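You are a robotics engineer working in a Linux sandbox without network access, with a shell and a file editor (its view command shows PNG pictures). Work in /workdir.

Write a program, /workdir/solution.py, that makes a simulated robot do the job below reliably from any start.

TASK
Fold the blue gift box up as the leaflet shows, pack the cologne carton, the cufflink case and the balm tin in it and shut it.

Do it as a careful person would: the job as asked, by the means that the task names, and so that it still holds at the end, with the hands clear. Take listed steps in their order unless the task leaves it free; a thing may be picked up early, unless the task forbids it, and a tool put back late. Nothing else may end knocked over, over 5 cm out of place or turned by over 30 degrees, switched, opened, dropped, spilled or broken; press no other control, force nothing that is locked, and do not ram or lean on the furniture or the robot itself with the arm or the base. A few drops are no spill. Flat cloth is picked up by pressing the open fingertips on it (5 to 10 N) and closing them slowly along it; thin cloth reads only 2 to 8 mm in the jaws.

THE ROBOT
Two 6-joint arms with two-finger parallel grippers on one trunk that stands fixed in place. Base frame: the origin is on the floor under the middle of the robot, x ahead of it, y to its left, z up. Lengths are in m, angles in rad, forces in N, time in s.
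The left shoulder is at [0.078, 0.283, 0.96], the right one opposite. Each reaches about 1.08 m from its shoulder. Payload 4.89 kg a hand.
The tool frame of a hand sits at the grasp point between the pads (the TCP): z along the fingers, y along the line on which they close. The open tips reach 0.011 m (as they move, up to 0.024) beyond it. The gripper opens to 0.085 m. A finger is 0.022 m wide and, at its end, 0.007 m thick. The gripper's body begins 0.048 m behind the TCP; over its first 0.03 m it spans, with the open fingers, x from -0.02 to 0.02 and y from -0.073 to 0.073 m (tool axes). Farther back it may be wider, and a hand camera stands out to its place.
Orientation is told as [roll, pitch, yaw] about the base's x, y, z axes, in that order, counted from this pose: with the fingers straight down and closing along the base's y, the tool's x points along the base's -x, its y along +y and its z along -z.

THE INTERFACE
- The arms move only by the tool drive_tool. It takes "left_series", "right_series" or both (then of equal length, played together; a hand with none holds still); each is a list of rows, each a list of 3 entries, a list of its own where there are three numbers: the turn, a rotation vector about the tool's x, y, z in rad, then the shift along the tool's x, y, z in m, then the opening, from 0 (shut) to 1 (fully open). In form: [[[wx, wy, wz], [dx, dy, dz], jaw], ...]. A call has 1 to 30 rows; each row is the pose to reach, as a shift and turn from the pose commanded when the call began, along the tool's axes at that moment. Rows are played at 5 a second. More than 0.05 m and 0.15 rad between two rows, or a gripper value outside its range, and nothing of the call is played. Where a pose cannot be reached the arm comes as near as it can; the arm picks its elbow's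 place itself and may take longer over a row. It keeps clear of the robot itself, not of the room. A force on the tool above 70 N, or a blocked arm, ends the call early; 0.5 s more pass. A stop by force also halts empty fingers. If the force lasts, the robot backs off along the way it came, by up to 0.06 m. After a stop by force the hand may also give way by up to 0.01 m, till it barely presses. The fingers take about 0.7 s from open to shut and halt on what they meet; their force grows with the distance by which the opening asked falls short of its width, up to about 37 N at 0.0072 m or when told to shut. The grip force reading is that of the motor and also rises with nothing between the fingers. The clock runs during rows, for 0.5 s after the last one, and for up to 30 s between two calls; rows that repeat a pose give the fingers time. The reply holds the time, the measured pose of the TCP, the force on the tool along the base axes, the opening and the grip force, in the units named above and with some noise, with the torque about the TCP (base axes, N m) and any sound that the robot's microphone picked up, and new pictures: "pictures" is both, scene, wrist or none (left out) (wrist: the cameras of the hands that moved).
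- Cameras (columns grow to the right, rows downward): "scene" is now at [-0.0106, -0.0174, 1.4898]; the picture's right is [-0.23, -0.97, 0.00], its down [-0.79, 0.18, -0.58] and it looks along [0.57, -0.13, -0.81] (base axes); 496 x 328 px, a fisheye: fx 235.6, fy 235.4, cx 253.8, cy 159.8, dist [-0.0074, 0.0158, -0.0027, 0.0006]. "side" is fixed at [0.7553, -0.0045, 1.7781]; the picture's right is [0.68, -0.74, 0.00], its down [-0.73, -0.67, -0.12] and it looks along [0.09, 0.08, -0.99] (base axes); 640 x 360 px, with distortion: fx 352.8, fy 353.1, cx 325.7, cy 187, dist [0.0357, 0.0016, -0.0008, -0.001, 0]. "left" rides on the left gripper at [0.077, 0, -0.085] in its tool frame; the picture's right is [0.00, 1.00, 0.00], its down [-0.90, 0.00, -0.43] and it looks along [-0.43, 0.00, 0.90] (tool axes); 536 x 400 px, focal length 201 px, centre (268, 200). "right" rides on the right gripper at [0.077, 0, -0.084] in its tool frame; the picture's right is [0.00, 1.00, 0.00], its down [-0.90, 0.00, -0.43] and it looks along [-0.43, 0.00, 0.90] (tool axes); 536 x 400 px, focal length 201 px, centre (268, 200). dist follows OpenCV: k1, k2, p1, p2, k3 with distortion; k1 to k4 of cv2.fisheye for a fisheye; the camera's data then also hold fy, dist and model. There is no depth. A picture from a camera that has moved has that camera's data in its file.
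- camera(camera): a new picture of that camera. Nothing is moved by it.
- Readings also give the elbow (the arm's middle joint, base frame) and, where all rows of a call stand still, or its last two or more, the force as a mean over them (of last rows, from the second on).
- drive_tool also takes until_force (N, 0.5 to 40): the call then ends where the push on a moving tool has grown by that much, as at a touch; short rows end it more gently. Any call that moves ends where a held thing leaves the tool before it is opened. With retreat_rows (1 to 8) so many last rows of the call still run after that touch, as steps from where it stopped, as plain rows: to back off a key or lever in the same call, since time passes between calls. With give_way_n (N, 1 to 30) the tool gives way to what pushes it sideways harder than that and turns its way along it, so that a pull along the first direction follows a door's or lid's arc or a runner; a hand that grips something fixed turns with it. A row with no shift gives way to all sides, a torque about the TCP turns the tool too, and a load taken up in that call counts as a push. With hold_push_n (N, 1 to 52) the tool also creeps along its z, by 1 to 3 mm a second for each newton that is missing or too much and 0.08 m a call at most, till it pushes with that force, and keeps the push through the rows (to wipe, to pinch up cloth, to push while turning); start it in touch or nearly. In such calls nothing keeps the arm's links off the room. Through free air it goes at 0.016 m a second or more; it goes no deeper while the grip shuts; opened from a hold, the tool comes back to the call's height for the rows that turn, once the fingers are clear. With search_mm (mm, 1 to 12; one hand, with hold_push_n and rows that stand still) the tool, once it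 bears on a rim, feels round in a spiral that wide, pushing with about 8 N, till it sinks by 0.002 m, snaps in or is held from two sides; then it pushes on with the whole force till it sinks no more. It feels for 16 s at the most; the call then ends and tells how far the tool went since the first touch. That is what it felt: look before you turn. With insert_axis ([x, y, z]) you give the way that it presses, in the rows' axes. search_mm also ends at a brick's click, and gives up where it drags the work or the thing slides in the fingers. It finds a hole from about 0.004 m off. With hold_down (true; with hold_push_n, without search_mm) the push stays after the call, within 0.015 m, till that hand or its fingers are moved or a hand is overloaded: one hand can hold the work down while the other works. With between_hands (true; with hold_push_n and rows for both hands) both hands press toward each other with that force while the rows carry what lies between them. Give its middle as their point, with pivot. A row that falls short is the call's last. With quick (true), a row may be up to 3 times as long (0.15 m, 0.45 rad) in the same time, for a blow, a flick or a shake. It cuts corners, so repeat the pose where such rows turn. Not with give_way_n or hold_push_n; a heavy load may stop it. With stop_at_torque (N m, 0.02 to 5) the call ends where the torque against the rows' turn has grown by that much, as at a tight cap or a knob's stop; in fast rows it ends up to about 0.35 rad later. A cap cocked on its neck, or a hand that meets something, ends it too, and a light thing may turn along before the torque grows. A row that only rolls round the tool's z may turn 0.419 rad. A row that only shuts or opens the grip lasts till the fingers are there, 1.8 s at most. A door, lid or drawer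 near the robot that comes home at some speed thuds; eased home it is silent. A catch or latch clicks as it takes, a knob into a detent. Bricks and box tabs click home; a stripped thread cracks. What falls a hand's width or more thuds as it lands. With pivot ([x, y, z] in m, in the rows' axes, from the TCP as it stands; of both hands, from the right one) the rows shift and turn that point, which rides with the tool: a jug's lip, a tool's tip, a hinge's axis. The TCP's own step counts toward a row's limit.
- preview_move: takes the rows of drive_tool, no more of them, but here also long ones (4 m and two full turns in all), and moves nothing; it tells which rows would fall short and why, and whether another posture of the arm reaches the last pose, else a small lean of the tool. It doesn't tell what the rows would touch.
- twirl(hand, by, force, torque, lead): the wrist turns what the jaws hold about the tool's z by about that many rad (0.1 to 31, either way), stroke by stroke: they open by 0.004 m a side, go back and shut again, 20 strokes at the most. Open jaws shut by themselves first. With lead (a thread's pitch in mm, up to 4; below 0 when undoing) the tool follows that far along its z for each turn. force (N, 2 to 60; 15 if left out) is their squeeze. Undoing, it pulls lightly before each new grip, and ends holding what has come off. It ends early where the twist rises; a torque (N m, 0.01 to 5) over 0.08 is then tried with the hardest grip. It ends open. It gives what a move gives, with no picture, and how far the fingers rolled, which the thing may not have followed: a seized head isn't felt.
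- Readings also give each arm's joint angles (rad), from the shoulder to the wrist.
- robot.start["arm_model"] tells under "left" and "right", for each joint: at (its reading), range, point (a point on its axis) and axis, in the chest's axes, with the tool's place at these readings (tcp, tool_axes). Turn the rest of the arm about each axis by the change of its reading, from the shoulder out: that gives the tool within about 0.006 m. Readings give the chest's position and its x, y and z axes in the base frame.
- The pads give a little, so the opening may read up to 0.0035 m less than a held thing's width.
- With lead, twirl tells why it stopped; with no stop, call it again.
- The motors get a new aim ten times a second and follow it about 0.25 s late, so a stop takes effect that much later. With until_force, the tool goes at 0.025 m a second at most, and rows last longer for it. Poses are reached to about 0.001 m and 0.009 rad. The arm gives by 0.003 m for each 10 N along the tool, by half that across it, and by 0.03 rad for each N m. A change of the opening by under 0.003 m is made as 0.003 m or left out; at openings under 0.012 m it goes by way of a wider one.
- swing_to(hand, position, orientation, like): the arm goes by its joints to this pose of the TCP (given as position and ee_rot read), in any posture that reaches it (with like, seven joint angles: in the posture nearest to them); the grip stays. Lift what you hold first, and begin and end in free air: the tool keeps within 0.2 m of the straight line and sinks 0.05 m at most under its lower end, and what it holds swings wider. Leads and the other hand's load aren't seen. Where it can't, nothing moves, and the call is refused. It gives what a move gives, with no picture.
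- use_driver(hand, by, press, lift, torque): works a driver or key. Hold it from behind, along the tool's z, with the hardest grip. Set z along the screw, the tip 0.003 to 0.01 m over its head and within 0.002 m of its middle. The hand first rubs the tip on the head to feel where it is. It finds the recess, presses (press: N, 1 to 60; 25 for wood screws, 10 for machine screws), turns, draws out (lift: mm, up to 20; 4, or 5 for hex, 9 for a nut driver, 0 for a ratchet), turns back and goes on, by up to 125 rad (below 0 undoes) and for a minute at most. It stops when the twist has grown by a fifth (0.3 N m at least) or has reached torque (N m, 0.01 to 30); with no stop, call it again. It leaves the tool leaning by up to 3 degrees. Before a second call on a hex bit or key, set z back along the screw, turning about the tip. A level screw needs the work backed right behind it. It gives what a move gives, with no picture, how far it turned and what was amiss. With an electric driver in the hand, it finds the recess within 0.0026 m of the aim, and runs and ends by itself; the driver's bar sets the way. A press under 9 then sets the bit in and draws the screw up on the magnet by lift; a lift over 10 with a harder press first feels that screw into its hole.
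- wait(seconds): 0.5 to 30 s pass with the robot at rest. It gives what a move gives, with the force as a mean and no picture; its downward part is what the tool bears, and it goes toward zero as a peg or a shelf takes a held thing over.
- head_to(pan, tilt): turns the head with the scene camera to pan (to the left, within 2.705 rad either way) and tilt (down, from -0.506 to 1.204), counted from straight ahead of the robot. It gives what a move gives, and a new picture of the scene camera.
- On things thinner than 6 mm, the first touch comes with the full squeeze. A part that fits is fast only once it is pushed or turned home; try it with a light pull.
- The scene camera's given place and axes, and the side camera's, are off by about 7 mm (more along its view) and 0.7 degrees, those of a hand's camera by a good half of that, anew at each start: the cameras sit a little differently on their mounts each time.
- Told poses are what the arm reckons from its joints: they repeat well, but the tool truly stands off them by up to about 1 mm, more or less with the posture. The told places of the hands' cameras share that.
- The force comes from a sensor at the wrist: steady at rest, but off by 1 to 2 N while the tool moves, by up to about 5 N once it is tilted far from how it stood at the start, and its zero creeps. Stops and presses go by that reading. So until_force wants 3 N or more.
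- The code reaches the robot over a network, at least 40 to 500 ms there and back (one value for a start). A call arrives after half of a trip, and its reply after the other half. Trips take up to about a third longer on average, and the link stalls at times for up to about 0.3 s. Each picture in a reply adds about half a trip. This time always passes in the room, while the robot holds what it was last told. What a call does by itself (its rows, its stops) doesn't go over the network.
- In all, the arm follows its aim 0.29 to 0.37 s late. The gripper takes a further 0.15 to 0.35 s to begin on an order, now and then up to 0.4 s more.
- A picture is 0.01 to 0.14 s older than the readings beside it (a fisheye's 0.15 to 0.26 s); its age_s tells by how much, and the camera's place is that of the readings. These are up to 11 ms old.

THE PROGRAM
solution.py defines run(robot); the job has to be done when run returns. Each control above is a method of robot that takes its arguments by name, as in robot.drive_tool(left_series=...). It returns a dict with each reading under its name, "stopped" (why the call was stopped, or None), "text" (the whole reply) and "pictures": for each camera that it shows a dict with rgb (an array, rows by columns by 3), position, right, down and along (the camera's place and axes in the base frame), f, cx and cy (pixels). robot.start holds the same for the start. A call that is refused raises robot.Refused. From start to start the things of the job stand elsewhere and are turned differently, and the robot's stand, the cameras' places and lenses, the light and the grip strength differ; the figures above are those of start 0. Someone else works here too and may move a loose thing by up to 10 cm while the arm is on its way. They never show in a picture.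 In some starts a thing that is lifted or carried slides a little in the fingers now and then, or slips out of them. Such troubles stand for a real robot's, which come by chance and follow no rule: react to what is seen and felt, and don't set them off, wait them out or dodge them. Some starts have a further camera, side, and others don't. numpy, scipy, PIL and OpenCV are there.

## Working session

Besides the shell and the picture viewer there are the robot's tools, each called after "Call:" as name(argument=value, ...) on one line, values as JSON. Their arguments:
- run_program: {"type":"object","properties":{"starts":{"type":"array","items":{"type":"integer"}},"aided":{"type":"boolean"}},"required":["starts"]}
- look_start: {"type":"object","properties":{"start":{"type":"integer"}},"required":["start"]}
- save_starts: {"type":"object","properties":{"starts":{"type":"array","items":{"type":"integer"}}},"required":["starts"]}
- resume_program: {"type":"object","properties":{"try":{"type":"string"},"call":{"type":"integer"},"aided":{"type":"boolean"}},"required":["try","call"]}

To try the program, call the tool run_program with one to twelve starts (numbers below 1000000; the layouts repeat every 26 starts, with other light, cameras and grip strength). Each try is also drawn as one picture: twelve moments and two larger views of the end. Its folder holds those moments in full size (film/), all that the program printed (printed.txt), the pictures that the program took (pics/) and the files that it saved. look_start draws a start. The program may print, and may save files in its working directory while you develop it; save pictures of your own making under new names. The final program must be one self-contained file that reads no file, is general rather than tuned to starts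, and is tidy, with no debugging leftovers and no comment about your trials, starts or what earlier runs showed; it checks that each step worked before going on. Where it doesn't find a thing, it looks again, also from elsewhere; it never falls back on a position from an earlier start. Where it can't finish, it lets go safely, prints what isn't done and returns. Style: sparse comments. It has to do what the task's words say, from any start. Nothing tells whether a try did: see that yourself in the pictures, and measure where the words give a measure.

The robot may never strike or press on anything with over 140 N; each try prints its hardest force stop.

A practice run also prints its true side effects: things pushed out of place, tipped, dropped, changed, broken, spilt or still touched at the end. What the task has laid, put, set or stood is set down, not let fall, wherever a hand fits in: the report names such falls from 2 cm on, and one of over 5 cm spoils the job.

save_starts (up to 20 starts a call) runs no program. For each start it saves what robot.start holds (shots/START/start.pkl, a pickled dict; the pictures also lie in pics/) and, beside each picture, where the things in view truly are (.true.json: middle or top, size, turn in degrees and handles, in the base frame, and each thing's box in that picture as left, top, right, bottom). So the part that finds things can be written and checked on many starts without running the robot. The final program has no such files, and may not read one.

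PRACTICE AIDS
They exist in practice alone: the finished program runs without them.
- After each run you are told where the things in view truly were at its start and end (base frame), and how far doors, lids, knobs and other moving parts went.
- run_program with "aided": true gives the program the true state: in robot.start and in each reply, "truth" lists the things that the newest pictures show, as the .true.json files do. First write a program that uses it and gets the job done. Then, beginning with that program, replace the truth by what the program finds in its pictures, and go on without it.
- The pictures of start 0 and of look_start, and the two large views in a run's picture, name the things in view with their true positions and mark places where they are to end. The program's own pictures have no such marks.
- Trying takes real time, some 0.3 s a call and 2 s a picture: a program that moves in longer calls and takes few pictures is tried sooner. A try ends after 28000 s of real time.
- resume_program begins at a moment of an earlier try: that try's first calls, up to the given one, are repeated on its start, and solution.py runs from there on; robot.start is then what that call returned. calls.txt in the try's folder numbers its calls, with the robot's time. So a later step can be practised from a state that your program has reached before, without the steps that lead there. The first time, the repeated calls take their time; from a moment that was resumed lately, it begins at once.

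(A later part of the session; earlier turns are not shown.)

```bash
cd /workdir && ls && ls src dev runs | head -100 && cat src/a_base.py && cat src/t_survey.py && cat src/mk
```

```text
__pycache__
dev
pics
runs
shots
solution.py
src
start0
v
dev:
blank.pkl
core.py
e1.py
e2.py
kin.py
lg
mk.sh
prev.pkl
r.py
sheet.py
x.py
x_aided_all.py

runs:
003_start0
004_start15
005_start15
006_start15
007_start15
008_start15
009_start15
010_start15
011_start10
012_start5
013_start15
014_start14
015_start15
016_start15
017_start15
018_start15
019_start15
020_start15
021_start15
022_start15
023_start15
024_start15
025_start15
026_start15
027_start0
027_start13
027_start17
027_start22

src:
a_base.py
mk
t_survey.py
"""Folds the blue gift box as its leaflet shows, packs the three gifts and shuts the lid."""
import itertools

import cv2
import numpy as np
from scipy.optimize import least_squares, minimize
from scipy.spatial import cKDTree
from scipy.spatial.transform import Rotation

LEFT, RIGHT = HANDS = ('left', 'right')
OTHER = {LEFT: RIGHT, RIGHT: LEFT}
OUTWARD = {LEFT: 1, RIGHT: -1}
EX, EY, EZ = np.eye(3)
FULL_OPENING = .085
rad = np.radians


class Trouble(Exception):
    """A step did not go as it should."""


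def rot(vector):
    return Rotation.from_rotvec(vector).as_matrix()


def unit(v):
    return v / np.maximum(np.linalg.norm(v, axis=-1, keepdims=True), 1e-9)


def sin(degrees):
    return np.sin(rad(degrees))


def cos(degrees):
    return np.cos(rad(degrees))


def wrap(angle, period=2 * np.pi):
    return (angle + period / 2) % period - period / 2


def turned(xy, angle):
    x, y = np.moveaxis(np.asarray(xy, float), -1, 0)
    return np.stack([x * np.cos(angle) - y * np.sin(angle), x * np.sin(angle) + y * np.cos(angle)], -1)


# A place is [x, y, z, yaw]: a level frame, such as that of the box.
# A pose is [fingertip x, y, z, lean toward x, lean toward y, heading, opening].
# At heading 0 the hand's camera is on the -x side and the jaws close along y.

def pose(tip, lean=(0, 0), heading=0, opening=0.):
    return np.r_[tip, rad(lean), rad(heading), opening]


def points_at(place, points):
    points = np.asarray(points, float)
    return np.concatenate([turned(points[..., :2], place[3]), points[..., 2:]], -1) + place[:points.shape[-1]]


def points_in(place, points):
    points = np.asarray(points, float) - place[:np.shape(points)[-1]]
    return np.concatenate([turned(points[..., :2], -place[3]), points[..., 2:]], -1)


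def poses_at(place, poses):
    poses = np.array(poses, float)
    poses[..., :3] = points_at(place, poses[..., :3])
    poses[..., 3:5] = turned(poses[..., 3:5], place[3])
    poses[..., 5] += place[3]
    return poses


def shifted(at, by=0., opening=None):
    return np.r_[at[:3] + by, at[3:6], at[6] if opening is None else opening]


def tool_axes(poses):
    zero = np.zeros_like(poses[..., 0])
    tilt = rot(np.stack([-poses[..., 4], poses[..., 3], zero], -1))
    return tilt @ rot(np.stack([zero, zero, poses[..., 5]], -1)) * [-1, 1, -1]


def finger_reach(opening):
    return np.interp(opening / FULL_OPENING, [0, .25, .5, .75, 1], [.024, .0235, .0215, .0175, .011])


def tool_frame(poses):
    axes = tool_axes(poses)
    return poses[..., :3] - axes[..., 2] * finger_reach(poses[..., 6])[..., None], axes


def steps_through(keys, pace=.04):
    rows = [np.asarray(keys[0], float)]
    for key in keys[1:]:
        d = key - rows[-1]
        turn = np.linalg.norm(d[3:5]) + abs(d[5])
        count = int(max(1, np.ceil((np.linalg.norm(d[:3]) + .024 * turn) / pace - 1e-6), np.ceil(turn / .14)))
        rows += list(np.linspace(rows[-1], key, count + 1)[1:])
    return np.array(rows[1:])


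class Arm:
    """An arm in its elbow-up posture, covered with balls."""
    UPPER, FORE, OFFSET, WRIST, TOOL = .425, .392, .134, .1, .242
    LINKS = [(.055, 6), (.062, 3), (.042, 8), (.043, 4), (.043, 3), (.043, 2)]
    # x, y, z in the tool frame, radius, share of the opening added to y, share of the fingers' reach added to z
    HAND = np.array(
        [(0, 0, z, .041, 0, 0) for z in (-.085, -.115, -.145, -.18)]
        + [(.081, 0, -.095, .029, 0, 0), (.055, 0, -.12, .02, 0, 0), (-.042, 0, -.12, .02, 0, 0)]
        + [(0, s * y, z, r, s * wide, long) for y, z, r, wide, long in [
            (.047, -.066, .019, .125, 0), (.036, -.068, .017, .275, 1), (.016, -.05, .017, .5, 1),
            (.003, -.028, .011, .5, 1), (.002, -.01, .01, .5, 1)] for s in (-1, 1)])
    RADII = np.r_[np.repeat(*zip(*LINKS)), HAND[:, 3]]

    def __init__(self, hand, poses):
        poses = np.atleast_2d(poses)
        tcp, axes = tool_frame(poses)
        along = axes[..., 2]
        shoulder = np.array([.06, .42 * OUTWARD[hand], .96])
        flange = tcp - along * self.TOOL
        x, y, _ = (flange - shoulder).T
        pan = np.arctan2(y, x) + OUTWARD[hand] * np.arcsin(np.minimum(1, self.OFFSET / np.hypot(x, y)))
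        out = np.c_[np.cos(pan), np.sin(pan), 0 * pan]
        side = np.cross(EZ, out)
        inward = -OUTWARD[hand] * side
        pitch_axis = np.cross(along, side)
        bend = np.linalg.norm(pitch_axis, axis=1)
        pitch_axis = unit(pitch_axis)
        wrist = flange - self.WRIST * pitch_axis
        fore_end = wrist - .127 * inward
        u, v = ((fore_end - shoulder) * out).sum(1), fore_end[:, 2] - shoulder[2]
        span = np.hypot(u, v)
        lift = np.arctan2(v, u) + np.arccos(np.clip(
            (self.UPPER ** 2 + span ** 2 - self.FORE ** 2) / (2 * self.UPPER * span), -1, 1))
        elbow = shoulder + self.UPPER * (out * np.cos(lift)[:, None] + EZ * np.sin(lift)[:, None])
        roll = np.arctan2((np.cross(axes[..., 0], pitch_axis) * along).sum(1), -(axes[..., 0] * pitch_axis).sum(1))
        self.slack = np.min([self.UPPER + self.FORE - .008 - span, span - .25, (bend - .35) * .2,
                             (2.95 - abs(roll)) * .1, (3.2 - abs(poses[:, 5] - pan)) * .1], 0)
        links = [(shoulder + .138 * inward, elbow + .138 * inward), (elbow, elbow + .14 * inward),
                 (elbow, fore_end), (fore_end - .02 * inward, wrist), (wrist - .01 * pitch_axis, flange),
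                 (flange - .02 * along, flange + .03 * along)]
        opening = poses[:, 6, None]
        hand_balls = np.stack([self.HAND[:, 0] + 0 * opening, self.HAND[:, 1] + self.HAND[:, 4] * opening,
                               self.HAND[:, 2] + self.HAND[:, 5] * finger_reach(opening)], -1)
        self.balls = np.concatenate([np.linspace(a, b, n, axis=1) for (a, b), (_, n) in zip(links, self.LINKS)]
                                    + [tcp[:, None] + hand_balls @ axes.transpose(0, 2, 1)], 1)

    def gap_to_arm(self, other):
        a, b = self.balls, other.balls
        square = (a * a).sum(2)[:, :, None] + (b * b).sum(2)[:, None] - 2 * a @ b.transpose(0, 2, 1)
        return (np.sqrt(np.maximum(square, 0)) - self.RADII[:, None] - self.RADII).min((1, 2))

    def gap_to_things(self, things):
        if things is None:
            return np.ones(len(self.balls))
        return (things.query(self.balls, distance_upper_bound=.11)[0] - self.RADII).min(1).clip(max=.048)

    def gap_to_table(self, height):
        return (self.balls[:, :-4, 2] - self.RADII[:-4]).min(1) - height


class Rig:
    """Moves the hands through poses and keeps track of what they were last told."""

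    def __init__(self, robot):
        self.robot = robot
        self.reading = robot.start
        self.pose = {}
        self.obstacles = None
        self.clicks = 0
        for hand in HANDS:
            self.pose[hand] = self.measured(hand, min(FULL_OPENING, self.width(hand)))

    def width(self, hand):
        return self.reading[hand + '_grip_width']

    def force(self, hand):
        return np.array(self.reading.get(hand + '_mean force', self.reading[hand + '_contact_force']))

    def measured(self, hand, opening=None):
        opening = self.pose[hand][6] if opening is None else opening
        turn = Rotation.from_euler('xyz', self.reading[hand + '_ee_rot']).as_matrix()
        up = turn[:, 2]
        lean = unit(up[:2]) * np.arccos(min(1., up[2]))
        level = rot([lean[1], -lean[0], 0]) @ turn
        before = self.pose[hand][5] if hand in self.pose else 0
        heading = before + wrap(np.arctan2(level[1, 0], level[0, 0]) - before)
        return np.r_[self.reading[hand + '_position'] - up * finger_reach(opening), lean, heading, opening]

    def room(self, hand, rows):
        """The least margin of reach, to the other arm and to the obstacles over these poses."""
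        arm = Arm(hand, rows)
        other = Arm(OTHER[hand], self.pose[OTHER[hand]])
        return np.min([arm.slack + .01, arm.gap_to_arm(other), arm.gap_to_things(self.obstacles)], 0)

    def move(self, hand, *keys, pace=.04, still=0, **options):
        """Goes through the keys; False if the call was stopped before their end."""
        rows = steps_through([self.pose[hand], *keys], pace)
        room = self.room(hand, np.vstack([self.pose[hand], rows]))
        if room.min() < min(0, room[0]) - .004:
            raise Trouble(f'the {hand} arm has no room for its move')
        return self.play(hand, np.vstack([rows] + [rows[-1]] * still), **options)

    def play(self, hand, rows, pictures=None, **options):
        for start in range(0, len(rows), 30):
            part = rows[start:start + 30]
            here, axes = tool_frame(self.pose[hand])
            tcps, turns = tool_frame(part)
            series = [[turn.tolist(), shift.tolist(), float(np.clip(opening / FULL_OPENING, 0, 1))]
                      for turn, shift, opening in
                      zip(Rotation.from_matrix(axes.T @ turns).as_rotvec(), (tcps - here) @ axes, part[:, 6])]
            if pictures and start + 30 >= len(rows):
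                options['pictures'] = pictures
            self.note(self.robot.drive_tool(**{hand + '_series': series}, **options))
            self.pose[hand] = part[-1].copy()
            now, load = self.measured(hand), np.linalg.norm(self.force(hand))
            off = now - self.pose[hand]
            if self.reading['stopped']:
                for each in HANDS:
                    self.pose[each] = self.measured(each)
                return False
            if np.linalg.norm(off[:3]) > .005 + .0008 * load or np.linalg.norm(off[3:6]) > .08:
                self.pose[hand] = now
                return False
        return True

    def must(self, hand, *keys, **options):
        if not self.move(hand, *keys, **options):
            raise Trouble(f'the {hand} hand was held up on its way')

    def settle(self, hand):
        """In free air, takes the measured pose for the commanded one if they have drifted apart."""
        off = self.measured(hand) - self.pose[hand]
        if np.linalg.norm(off[:3]) > .0015 or np.linalg.norm(off[3:6]) > .015:
            self.pose[hand] += off

    def wait(self, seconds):
        self.note(self.robot.wait(seconds=seconds))

    def note(self, reading):
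        self.reading = reading
        self.clicks += sum(line.count('click') for line in reading['text'].split('\n') if line.startswith('heard'))


def coarse(pic):
    X,Y=np.meshgrid(np.arange(.2,1.2,.008),np.arange(-.8,.8,.008),indexing='ij'); P=np.stack([X,Y,X*0+.74],-1)
    q=(P-pic['position'])@np.array([pic['right'],pic['down'],pic['along']]).T
    r=np.hypot(q[...,0],q[...,1]); t=np.arctan2(r,q[...,2]); s=t/r
    im=cv2.remap(pic['rgb'],(pic['f']*q[...,0]*s+pic['cx']).astype('f'),(pic['f']*q[...,1]*s+pic['cy']).astype('f'),1).astype('f')
    b=((im[...,2]-im[...,0])/(im[...,2]+im[...,0]+10)>.28).astype('f')
    i=np.unravel_index(cv2.GaussianBlur(b,(0,0),12).argmax(),b.shape); return P[i]
def viewpoint(hand,target,dist,heading,toward):
    for tilt in range(0,50,5):
        p=pose(target,unit(toward)*tilt,heading); A=tool_axes(p)
        p[:3]=target-A[:,2]*(dist-.109)-A[:,0]*.05; p[2]=max(p[2],1.05)
        if Arm(hand,p).slack[0]>.02: return p
def run(robot):
    import pickle
    g=Rig(robot); C=coarse(robot.start['pictures']['scene']); out=[('scene',robot.start['pictures']['scene'],dict(g.pose))]
    home={h:pose([.45,.45*OUTWARD[h],1.1]) for h in HANDS}
    for h in HANDS:
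        p=g.pose[h].copy(); p[2]=max(p[2],1.06); g.must(h,p,home[h])
    r=robot.head_to(pan=float(np.arctan2(C[1]+.1,C[0])),tilt=.82); out.append(('scene',r['pictures']['scene'],dict(g.pose)))
    for h in HANDS:
        s=OUTWARD[h]; tw=np.array([.06,.42*s])-C[:2]
        for heading,off in((0,[-.03,.1*s,0]),(-90*s,[.05,.04*s,0])):
            g.must(h,viewpoint(h,C+off,.42,heading,tw),still=2,pictures='wrist'); out.append((h,g.reading['pictures'][h],dict(g.pose)))
            print(h,g.pose[h].round(3),((g.measured(h)-g.pose[h])*1e3).round(1))
        g.must(h,home[h])
    pickle.dump(out,open('views.pkl','wb'))
#!/bin/sh
cd /workdir/src; cat "$@" > ../solution.py; python3 -m py_compile ../solution.py
```

```bash
cd /workdir && cat dev/x.py && cat dev/core.py
```

```text
np.set_printoptions(suppress=True)
def lean(ax=0,ay=0,cam=(-1,0,0)):
    return aim([-np.tan(rad(ax)),-np.tan(rad(ay)),-1],cam)
class X:
    def __init__(s,robot):
        s.g=Rig(robot); s.locate()
    def locate(s):
        T=s.g.truth(); b=T['blue gift box']; s.c=np.r_[b['centre'][:2],.74]
        ax=[(t['axis'],k) for k,t in T.items() if k in('back wall','lid','front wall','wall top','inner wall','lid flap')]
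        s.B=rot(EZ,rad(b['yaw'])); s.c=s.c-s.B@EY*.064*(1-np.cos(rad(b['tilt'])))
    def pose(s,tip,R,jaw=0):
        Rw=s.B@R; return (s.c+s.B@np.asarray(tip,float)-Rw[:,2]*tip_reach(jaw),Rw,jaw)
    def tip(s,h,meas=False):
        p,R=s.g.measured(h) if meas else (s.g.p[h],s.g.R[h])
        return s.B.T@(p+R[:,2]*tip_reach(s.g.jaw[h])-s.c)
    def Rb(s,h): return s.B.T@s.g.R[h]
    def go(s,h,tips,R=None,jaw=None,step=.03,still=0,**opt):
        R=s.Rb(h) if R is None else R; jaw=s.g.jaw[h] if jaw is None else jaw
        rows=s.g.line(h,[s.pose(t,R,jaw) for t in tips],step)
        return s.g.play({h:rows+rows[-1:]*still},**opt)
    def up(s,h,z=.12):
        t=s.tip(h)
        if t[2]<z: s.go(h,[[t[0],t[1],z]])
        s.g.sync(h)
    def to(s,h,tip,R,jaw=0,z=.12):
        s.up(h,z); s.go(h,[[tip[0],tip[1],max(z,tip[2])]],R,jaw); s.g.sync(h); s.go(h,[tip])
    def touch(s,h,d=.015):
        s.go(h,[s.tip(h)-EZ*d],step=.002,until_force=3); return s.tip(h)
    def rep(s,tag,h=None):
        T=s.g.truth(); b=T.get('blue gift box',{'centre':s.c})
        a=' '.join(f"{a}={b:.0f}" for a,b in sorted((''.join(w[0] for w in k.split()),t['now']) for k,t in T.items() if 'now' in t) if abs(b)>.6)
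        gp=gap(*[balls_of(k,*s.g.measured(k),s.g.jaw[k])[1] for k in HANDS])
        s.g.say(s.g.n,tag,*(['GAP%d'%(gp*1e3)] if gp<.02 else []),*([(s.tip(h,True)*1e3).round().astype(int),(s.B.T@s.g.force(h)).round(1)] if h else []),'| box',(s.B.T@(b['centre']-s.c)*1e3).round().astype(int),b.get('yaw'),b.get('tilt'),a)
    def look(s,cam='side'): s.g.truth(cam)
    def F(s,h): return s.B.T@s.g.force(h)
    def side(s,sg,F='right',K='left',last=(125,135)):
        g=s.g; s.locate(); u=-sg*EX; H=np.array([sg*.0914,0,.0015]); L=.0536
        s.up(F); s.up(K); s.to(K,[-sg*.01,0,.02],lean(0,35))
        s.to(F,H-u*(L+.011+.01)+EZ*.006,lean()); z0=s.touch(F)[2]
        tk=s.touch(K); s.go(K,[tk-EZ*.014],step=.003,still=2); fk=s.F(K); s.rep('hold',K)
        tk=tk-u*.002-fk*[1,1,0]*.0003; s.go(K,[tk-EZ*.015],still=2); s.rep('hold',K)
        t=s.tip(F)+u*.005; f0=s.F(F)
        for i in range(10):
            t=t+u*.002; s.go(F,[t],still=2); f=-(s.F(F)-f0)@u
            if f>4: break
        s.rep('edge',F); t=t+u*(12-f)*.0003
        for seg in([0,2,5,8],[12,16,20],[24,28,32],[36,40,44]):
            s.go(F,[t+u*L*(1-np.cos(rad(a)))+EZ*L*np.sin(rad(a)) for a in seg],still=1); s.rep('lift',F)
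            r=u*np.cos(rad(seg[-1]))-EZ*np.sin(rad(seg[-1])); f=-(s.F(F)-f0)@r
            t=t+r*np.clip((13-f)*.0003,-.002,.002)
        s.go(F,[s.tip(F)-u*.03],step=.01); s.locate(); H[2]+=z0
        arc=lambda a,r:H-u*(r*np.cos(rad(a))+.011)+EZ*r*np.sin(rad(a))
        s.go(K,[s.tip(K)+EZ*.006])
        s.go(F,[arc(0,L+.01)+EZ*.001]); s.rep('rel',F)
        s.go(F,[arc(a,L-.001)-EZ*d for a,d in[(15,.012),(22,.014),(30,.014),(38,.013),(46,.013),(54,.013),(62,.013),(70,.014)]],step=.005); s.rep('push',F)
        H=H-EY*.04
        s.go(F,[arc(a,.04) for a in range(80,111,10)],lean(0,-10),step=.01); s.rep('110',F)
        for a in last:
            s.go(F,[arc(a,.04)],step=.005,still=2); s.rep(a,F)
        if sg>0:
            g.last=g.robot.wait(seconds=20); g.n+=1; s.rep('held',F)
        s.go(F,[arc(a,.04) for a in range(120,59,-15)]+[arc(60,.07)],step=.015); s.up(F); s.rep('rel',F)
    def wait(s,t):
        while t>0: s.g.last=s.g.robot.wait(seconds=min(t,30)); s.g.n+=1; t-=30
    def hold(s,h,at,R,depth=.007,z=.12):
        s.to(h,[at[0],at[1],.012],R,z=z); t=s.touch(h); s.go(h,[t-EZ*depth],step=.003,still=1); s.rep('hold',h)
    def ear(s,sg,e,F,top=170,wait=0,side=85,r=.042,z=.02):
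        g=s.g; s.locate(); c,sn=np.cos(rad(side)),np.sin(rad(side))
        n=np.array([-sg*sn,0,c]); H=np.array([sg*(.0914+.04*c),e*.0606,0])
        def at(a,r=r,off=0):
            d=e*EY*np.cos(rad(a))-sg*EX*np.sin(rad(a)); o=e*EY*np.sin(rad(a))+sg*EX*np.cos(rad(a))
            return H+r*d+o*(.0015+off)+np.clip(o*3,-1,1)*[.011,.007,0]+EZ*np.interp(a,[90,130],[z,.011])
        s.to(F,at(-15,off=.008),lean(),z=.09); s.rep('ear0',F)
        s.go(F,[at(a) for a in range(0,91,15)],step=.015,still=1); s.rep('ear90',F)
        s.go(F,[at(a) for a in np.linspace(100,top,6)],step=.015,still=2); s.rep('ear%d'%top,F)
        if wait: s.wait(wait); s.rep('held',F)
        s.go(F,[at(a) for a in np.linspace(top,60,7)],step=.015); s.up(F,.09); s.rep('rel',F)
    def nudge(s,sg,F):
        s.locate(); s.to(F,[sg*.125,-.03,.035],lean(),z=.09)
        s.go(F,[[sg*.103,-.03,.035]],step=.01,still=1); s.go(F,[[sg*.12,-.03,.035]]); s.up(F,.09); s.rep('nudge',F)
    def front(s,F='right',K='left'):
        g=s.g; s.locate(); u=EY; H=np.array([0,-.064,.0015]); L=.1105
        s.up(F); s.up(K); s.to(K,[0,.025,.02],lean(0,35))
        s.to(F,H-u*(L+.011+.01)+EZ*.006,lean(cam=-EY)); z0=s.touch(F)[2]
        tk=s.touch(K); s.go(K,[tk-EZ*.014],step=.003,still=2); s.rep('hold',K)
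        t=s.tip(F)+u*.005; f0=s.F(F)
        for i in range(10):
            t=t+u*.002; s.go(F,[t],still=2); f=-(s.F(F)-f0)@u
            if f>4: break
        s.rep('edge',F); t=t+u*(9-f)*.0003
        for seg in([0,1,2.5,4],[6,8,10],[13,16,19],[22,25,28],[31,34,37,40]):
            s.go(F,[t+u*L*(1-np.cos(rad(a)))+EZ*L*np.sin(rad(a)) for a in seg],still=1); s.rep('lift',F)
            r=u*np.cos(rad(seg[-1]))-EZ*np.sin(rad(seg[-1])); f=-(s.F(F)-f0)@r
            t=t+r*np.clip((8-f)*.0003,-.002,.002)
        s.go(F,[s.tip(F)-u*.04],step=.01); s.locate(); H[2]+=z0
        arc=lambda a,r:H-u*(r*np.cos(rad(a))+.011)+EZ*r*np.sin(rad(a))
        s.go(K,[s.tip(K)+EZ*.005])
        s.go(F,[arc(5,L+.01)]); s.rep('rel',F)
        for seg in([12,18,24,30],[36,42,48],[54,60,66],[72,78,84],[88,92]):
            s.go(F,[arc(a,L-.002)-EZ*.016 for a in seg],step=.008,still=1); s.rep('push',F)
        s.go(F,[arc(a,.1) for a in(80,60,45)]+[arc(40,.15)],step=.015); s.rep('rel',F)
    def roll(s,F='right',K='left'):
        g=s.g; s.locate(); w=.048; R=lean()
        def at(y,z,w=w): return [0,y-.007-w/2,z]
        s.go(F,[at(-.17,.06)],R,w/.085,still=3); s.rep('w %.1f'%(g.last[F+'_grip_width']*1e3),F)
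        s.go(F,[at(-.0655-.095*np.cos(rad(a)),.095*np.sin(rad(a))) for a in range(40,91,10)],step=.01,still=1); s.rep('up',F)
        for seg in([80,70],[60,50],[40,30],[20,10],[0]):
            s.go(F,[at(-.061+.04*np.cos(rad(a)),.056+.038*np.sin(rad(a))) for a in seg],step=.005,still=1); s.rep('over %.1f'%(g.last[F+'_grip_width']*1e3),F)
        for z in(.048,.040,.032,.024,.016):
            s.go(F,[at(-.021,z)],step=.005,still=1); s.rep('down %.1f'%(g.last[F+'_grip_width']*1e3),F)
        s.look(F)
        for w in(.040,.032,.024,.016,.008):
            s.go(F,[[0,-.0655+w/2-(w-.008)*.25,.016]],jaw=w/.085,still=3); s.rep('shut %.1f'%(g.last[F+'_grip_width']*1e3),F)
        s.go(F,[[0,-.0606,.016]],jaw=0,still=4); s.rep('shut %.1f'%(g.last[F+'_grip_width']*1e3),F)
        s.go(F,[[0,-.0606,.016]],jaw=.4,still=4); s.up(F); s.rep('rel',F)
    def fold(s,F,K,H,u,L,at,Rk,Rf,lift=44,stop=70,sink=.013,pre=12,touch=True):
        g=s.g; s.locate(); H=np.array([*H,.0015])
        s.up(F); s.up(K); s.to(K,[*at,.02],Rk)
        s.to(F,H-u*(L+.011+.01)+EZ*.006,Rf); z0=max(-.001,s.touch(F,.009)[2]); s.go(F,[s.tip(F)*[1,1,0]+EZ*z0])
        tk=s.touch(K,.025); s.go(K,[tk-EZ*.014],step=.003,still=2); s.rep('hold',K)
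        t=s.tip(F)+u*.005; f0=s.F(F)
        for i in range(10):
            t=t+u*.002; s.go(F,[t],still=2); f=-(s.F(F)-f0)@u
            if f>4: break
        s.rep('edge',F); t=t+u*(pre-f)*.0003
        for seg in np.split(np.r_[0,.045,.11,np.linspace(.18,1,10)]*lift,[4,7,10]):
            s.go(F,[t+u*L*(1-np.cos(rad(a)))+EZ*L*np.sin(rad(a)) for a in seg],still=1); s.rep('lift',F)
            r=u*np.cos(rad(seg[-1]))-EZ*np.sin(rad(seg[-1])); f=-(s.F(F)-f0)@r
            t=t+r*np.clip((pre-f)*.0003,-.002,.002)
        s.go(F,[s.tip(F)-u*L*.55],step=.01); s.locate(); H[2]+=z0
        arc=lambda a,r:H-u*(r*np.cos(rad(a))+.011)+EZ*r*np.sin(rad(a))
        s.go(K,[s.tip(K)+EZ*.005])
        s.go(F,[arc(0,L+.01)+EZ*.001]); s.rep('rel',F)
        for seg in np.array_split(np.linspace(15,stop,10),3):
            p=[arc(a,L-.001)-EZ*sink for a in seg]
            for q in p: q[2]=max(q[2],z0+.002)
            s.go(F,p,step=.006); s.rep('push',F)
        return arc
    def over(s,F,arc,L,R,top=165,wait=15,shift=np.zeros(3)):
        r=L-.012
        s.go(F,[arc(a,r)+shift for a in range(80,141,10)],R,step=.01); s.rep('140',F)
        p=arc(140,r+.008)+shift; p[2]=arc(top,L)[2]+.0015
        s.go(F,[p],step=.005,still=2); s.rep('top',F); s.wait(wait); s.rep('held',F)
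        s.go(F,[arc(a,r)+shift for a in range(135,59,-15)]+[arc(60,L+.02)+shift],step=.015); s.up(F); s.rep('rel',F)
    def tray(s):
        F='right'
        arc=s.fold(F,'left',(0,.064),EY,.1295,(0,.1),lean(0,40),lean(cam=-EY),lift=36,stop=88,sink=.018,pre=9)
        s.go(F,[arc(a,.1285)-EZ*.018 for a in(90,92)],still=2); s.rep('top',F); s.wait(15)
        s.go(F,[arc(a,.1285)-EZ*.018 for a in range(80,29,-10)]+[arc(30,.16)],step=.015); s.up(F,.17); s.rep('rel',F)
    def wing(s,sg):
        F='right'; u=-sg*EX; s.up(F,.17)
        arc=s.fold(F,'left',(sg*.087,.192),u,.0445,(-sg*.03,.195),lean(0,35),lean(),sink=.012,pre=13)
        s.over(F,arc,.0445,lean(0,-20),shift=-EY*.005)
    def flap(s):
        F='left'; s.up(F); s.go(F,[[0,.3,.13]],lean(cam=EY))
        arc=s.fold(F,'right',(0,.2349),-EY,.044,(0,.15),lean(0,-22),lean(cam=EY),sink=.012,pre=15)
        s.over(F,arc,.044,lean(0,20,cam=EY))
    def reflap(s):
        F='left'; s.locate(); R=lean(0,20,cam=EY)
        arc=lambda a,r:np.array([0,.2349+r*np.cos(rad(a))+.011,.0025+r*np.sin(rad(a))])
        s.go(F,[arc(70,.05)+EZ*.02,arc(70,.04)],R)
        s.go(F,[arc(a,.032) for a in range(80,141,10)],R,step=.01)
        for p in([0,.208,.018],[0,.203,.014],[0,.2,.011],[0,.2,.008],[0,.2,.005]):
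            s.go(F,[p],step=.005,still=1); s.rep('top',F)
        s.wait(15)
        s.go(F,[[0,.203,.02]]+[arc(a,.034) for a in range(135,59,-15)]+[arc(60,.08)],step=.015); s.up(F); s.rep('rel',F)
    def lower(s,F='right'):
        s.locate(); s.up(F,.17); R=lean()
        def at(t,d=.02):
            c,n=np.cos(rad(t)),np.sin(rad(t)); return [0,.064-.125*c+(.0545-d*.4)*n,.0015+.125*n+.0545*c-d]
        p=at(46); s.go(F,[[0,p[1],.17]],R,.6,still=2); s.go(F,[p]); s.rep('cage',F)
        for seg in([40,34,28],[22,16,10],[5,0]):
            s.go(F,[at(t) for t in seg],step=.01,still=1); s.rep('lower',F)
        s.go(F,[at(0)],jaw=0,still=4); s.rep('pinch %.1f'%(s.g.last[F+'_grip_width']*1e3),F)
        s.go(F,[at(0)],jaw=.4,still=3); s.up(F,.09); s.rep('rel',F)
    def shut(s,F='left',K='right'):
        g=s.g; s.locate()
        def corner(y,z,a):
            return np.array([0,y-.011*np.cos(rad(a)),z-.011*np.sin(rad(a))])
        s.go(K,[[0,-.1,.09]],lean(0,-35,cam=-EY),0); s.go(K,[corner(-.075,.05,35),corner(-.0655,.05,35)]); s.rep('stop',K)
        R=lean(0,0,cam=EY)
        arc=lambda a,r:np.array([0,.064+r*np.cos(rad(a))+.0125,r*np.sin(rad(a))])
        s.go(F,[[0,.24,.13],arc(44,.172)+[0,.01,-.018]],R)
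        s.go(F,[arc(a,.172)-EZ*.018 for a in range(46,91,4)],step=.012,still=1); s.rep('up',F)
        def on(l,r,b):
            d=np.array([0,-np.sin(rad(l)),np.cos(rad(l))]); n=np.array([0,d[2],-d[1]]); R=lean(0,b,cam=EY)
            return s.pose(np.array([0,.0635,.0547])+r*d+n*.0003+R[:,0]*.011*np.clip(8*R[:,0]@n,-1,1),R)
        def lid(*keys):
            rows=g.line(F,[on(*k) for k in keys],.008); g.play({F:rows+rows[-1:]}); s.rep('lid%d'%keys[-1][0],F)
        lid((5,.098,0),(15,.098,0),(25,.098,0),(35,.095,5))
        lid((43,.085,10),(50,.075,15),(55,.065,20),(59,.058,25))
        s.go(K,[corner(-.1,.05,35)]); s.go(K,[corner(-.1,.078,10)],lean(0,-10,cam=-EY),still=1); s.rep('free',K)
        for y,z in((-.08,.078),(-.074,.072),(-.066,.067),(-.058,.063),(-.05,.061)):
            s.go(K,[corner(y,z,10)],step=.004,still=1); s.rep('tuck',K)
        for l in(63,67,71,75): lid((l,.058,20))
        s.go(K,[corner(-.08,.063,10),corner(-.1,.1,10)],step=.01,still=1); s.rep('back',K)
        lid((80,.07,15),(85,.085,10)); lid((88,.095,5),(91,.1,0)); lid((93,.1,0))
        s.wait(15)
        for i in range(4): s.go(F,[s.tip(F)+EZ*.005],still=1); s.rep('rel',F)
        s.up(F,.15); s.rep('rel',F); s.up(K,.15); s.wait(30); s.rep('rel',F)
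import numpy as np, cv2, pickle, time
from scipy.spatial.transform import Rotation as Rot
HANDS=('left','right')
EX,EY,EZ=np.eye(3)
R0=np.diag([-1.,1,-1])
rad=np.radians
def rot(axis,a):
    return cv2.Rodrigues(np.asarray(axis,float)*float(a))[0]
def rotvec(R): return Rot.from_matrix(R).as_rotvec()
def unit(v):
    v=np.asarray(v,float); return v/np.linalg.norm(v)
def aim(z,x):
    z=unit(z); x=unit(np.asarray(x,float)-z*np.dot(x,z))
    return np.c_[x,np.cross(z,x),z]
def tip_reach(jaw):
    return float(np.interp(jaw,[0,.25,.5,.75,1],[.024,.0235,.0215,.0175,.011]))
class Rig:
    def __init__(s,robot):
        s.robot=robot; s.last=robot.start; s.p={}; s.R={}; s.jaw={}
        for h in HANDS:
            s.p[h],s.R[h]=s.measured(h); s.jaw[h]=min(1.,s.last[h+'_grip_width']/.085)
        s.log=open('log.txt','w'); s.n=0
    def say(s,*a):
        print(*a,file=s.log,flush=True)
    def measured(s,h):
        return np.array(s.last[h+'_position']),Rot.from_euler('xyz',s.last[h+'_ee_rot']).as_matrix()@R0
    def force(s,h): return np.array(s.last.get(h+'_mean force',s.last[h+'_contact_force']))
    def play(s,paths,**opt):
        n=max(len(v) for v in paths.values())
        paths={h:list(v)+[v[-1]]*(n-len(v)) for h,v in paths.items()}
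        for a in range(0,n,30):
            args={}
            for h,v in paths.items():
                args[h+'_series']=[[rotvec(s.R[h].T@R).tolist(),(s.R[h].T@(p-s.p[h])).tolist(),float(j)] for p,R,j in v[a:a+30]]
            s.last=s.robot.drive_tool(**args,**opt); s.n+=1
            extra=[l[:90] for l in s.last['text'].split('tilt:')[-1].split('\n')[1:] if 'as was asked' not in l]
            short=False
            for h,v in paths.items():
                s.p[h],s.R[h],s.jaw[h]=v[a:a+30][-1]
                p,R=s.measured(h); f=s.force(h); err=p-s.p[h]; er=rotvec(R@s.R[h].T)
                if s.last['stopped'] or 'hold_push_n' in opt: s.p[h]=p
                elif np.linalg.norm(err)>.004+.0006*np.linalg.norm(f) or np.linalg.norm(er)>.05:
                    s.say('SHORT',s.n,h,(err*1e3).round(1),np.degrees(er).round(1),f); s.p[h],s.R[h]=p,R; short=True
                if s.last['stopped'] and np.linalg.norm(er)>.02: s.R[h]=R
            if extra: s.say('  !!',s.n,extra)
            if s.last['stopped'] or short: return False
        return True
    def sync(s,h):
        p,R=s.measured(h)
        if np.linalg.norm(p-s.p[h])>.0013: s.p[h]=p
        if np.linalg.norm(rotvec(R@s.R[h].T))>.012: s.R[h]=R
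    def line(s,h,keys,step=.03,turn=.12):
        p0,Ra,j0=s.p[h],s.R[h],s.jaw[h]; out=[]
        for k in keys:
            p1=np.asarray(k[0],float); Rb=Ra if len(k)<2 or k[1] is None else k[1]; j1=j0 if len(k)<3 else k[2]
            rv=rotvec(Ra.T@Rb)
            n=int(max(1,np.ceil(np.linalg.norm(p1-p0)/step),np.ceil(np.linalg.norm(rv)/turn)))
            out+=[(p0+(p1-p0)*i/n,Ra@rot(rv,i/n),j1) for i in range(1,n+1)]
            p0,Ra,j0=p1,Rb,j1
        return out
    def go(s,h,*keys,step=.03,**opt):
        return s.play({h:s.line(h,keys,step)},**opt)
    def truth(s,cam=None):
        if cam: s.last={**s.last,**s.robot.camera(camera=cam)}; s.n+=1
        T=s.last['truth']; T=T['things'] if isinstance(T,dict) else T
        return {t['name'].replace('blue gift box ',''):t for t in T}
    def angles(s,tag='',cam=None):
        T=s.truth(cam); b=T.get('blue gift box',{})
        s.say('  ##',tag,b.get('centre'),b.get('yaw'),b.get('tilt'),' '.join(f"{a}={b}" for a,b in sorted((''.join(w[0] for w in k.split()),t['now']) for k,t in T.items() if 'now' in t) if abs(b)>.05))
        return T
def box_frame(T):
    b=T['blue gift box']; a=[]
    ref={'left lid wing':(-.1065,.1791),'lid flap':(0,.257),'lid':(0,.1763),'inner wall':(0,-.1502),'right lid wing':(.1065,.1791),'left front ear':(-.1182,-.09),'right front ear':(.1182,-.09),'left back ear':(-.1182,.09),'right back ear':(.1182,.09),'blue gift box':(0,0)}
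    ks=[k for k in ref if k in T]
    A=np.array([ref[k] for k in ks]); B=np.array([T[k]['centre'][:2] for k in ks])
    za=(A-A.mean(0))@[1,1j]; zb=(B-B.mean(0))@[1,1j]; yaw=np.angle((zb*za.conj()).sum())
    R=rot(EZ,yaw); c=np.r_[B.mean(0),.74]-R@np.r_[A.mean(0),0]
    return c,R
```

```bash
cd /workdir && ls runs/027_start0 runs/027_start0/pics && python3 - <<'E'
import pickle,cv2,numpy as np
rows=[]
for s in (0,13):
    v=pickle.load(open(f'runs/027_start{s}/views.pkl','rb'))
    ims=[cv2.resize(p['rgb'],(536,400)) for n,p,_ in v]
    rows+= [np.hstack(ims[:3]),np.hstack(ims[3:6])]
cv2.imwrite('v/a.png',np.vstack(rows)[...,::-1])
E
```

```text
runs/027_start0:
calls.txt
film
film.png
pics
printed.txt
solution.py
views.pkl

runs/027_start0/pics:
000_left.json
000_left.png
000_right.json
000_right.png
000_scene.json
000_scene.png
000_side.json
000_side.png
004_scene.json
004_scene.png
005_left.json
005_left.png
006_left.json
006_left.png
009_right.json
009_right.png
011_right.json
011_right.png
```

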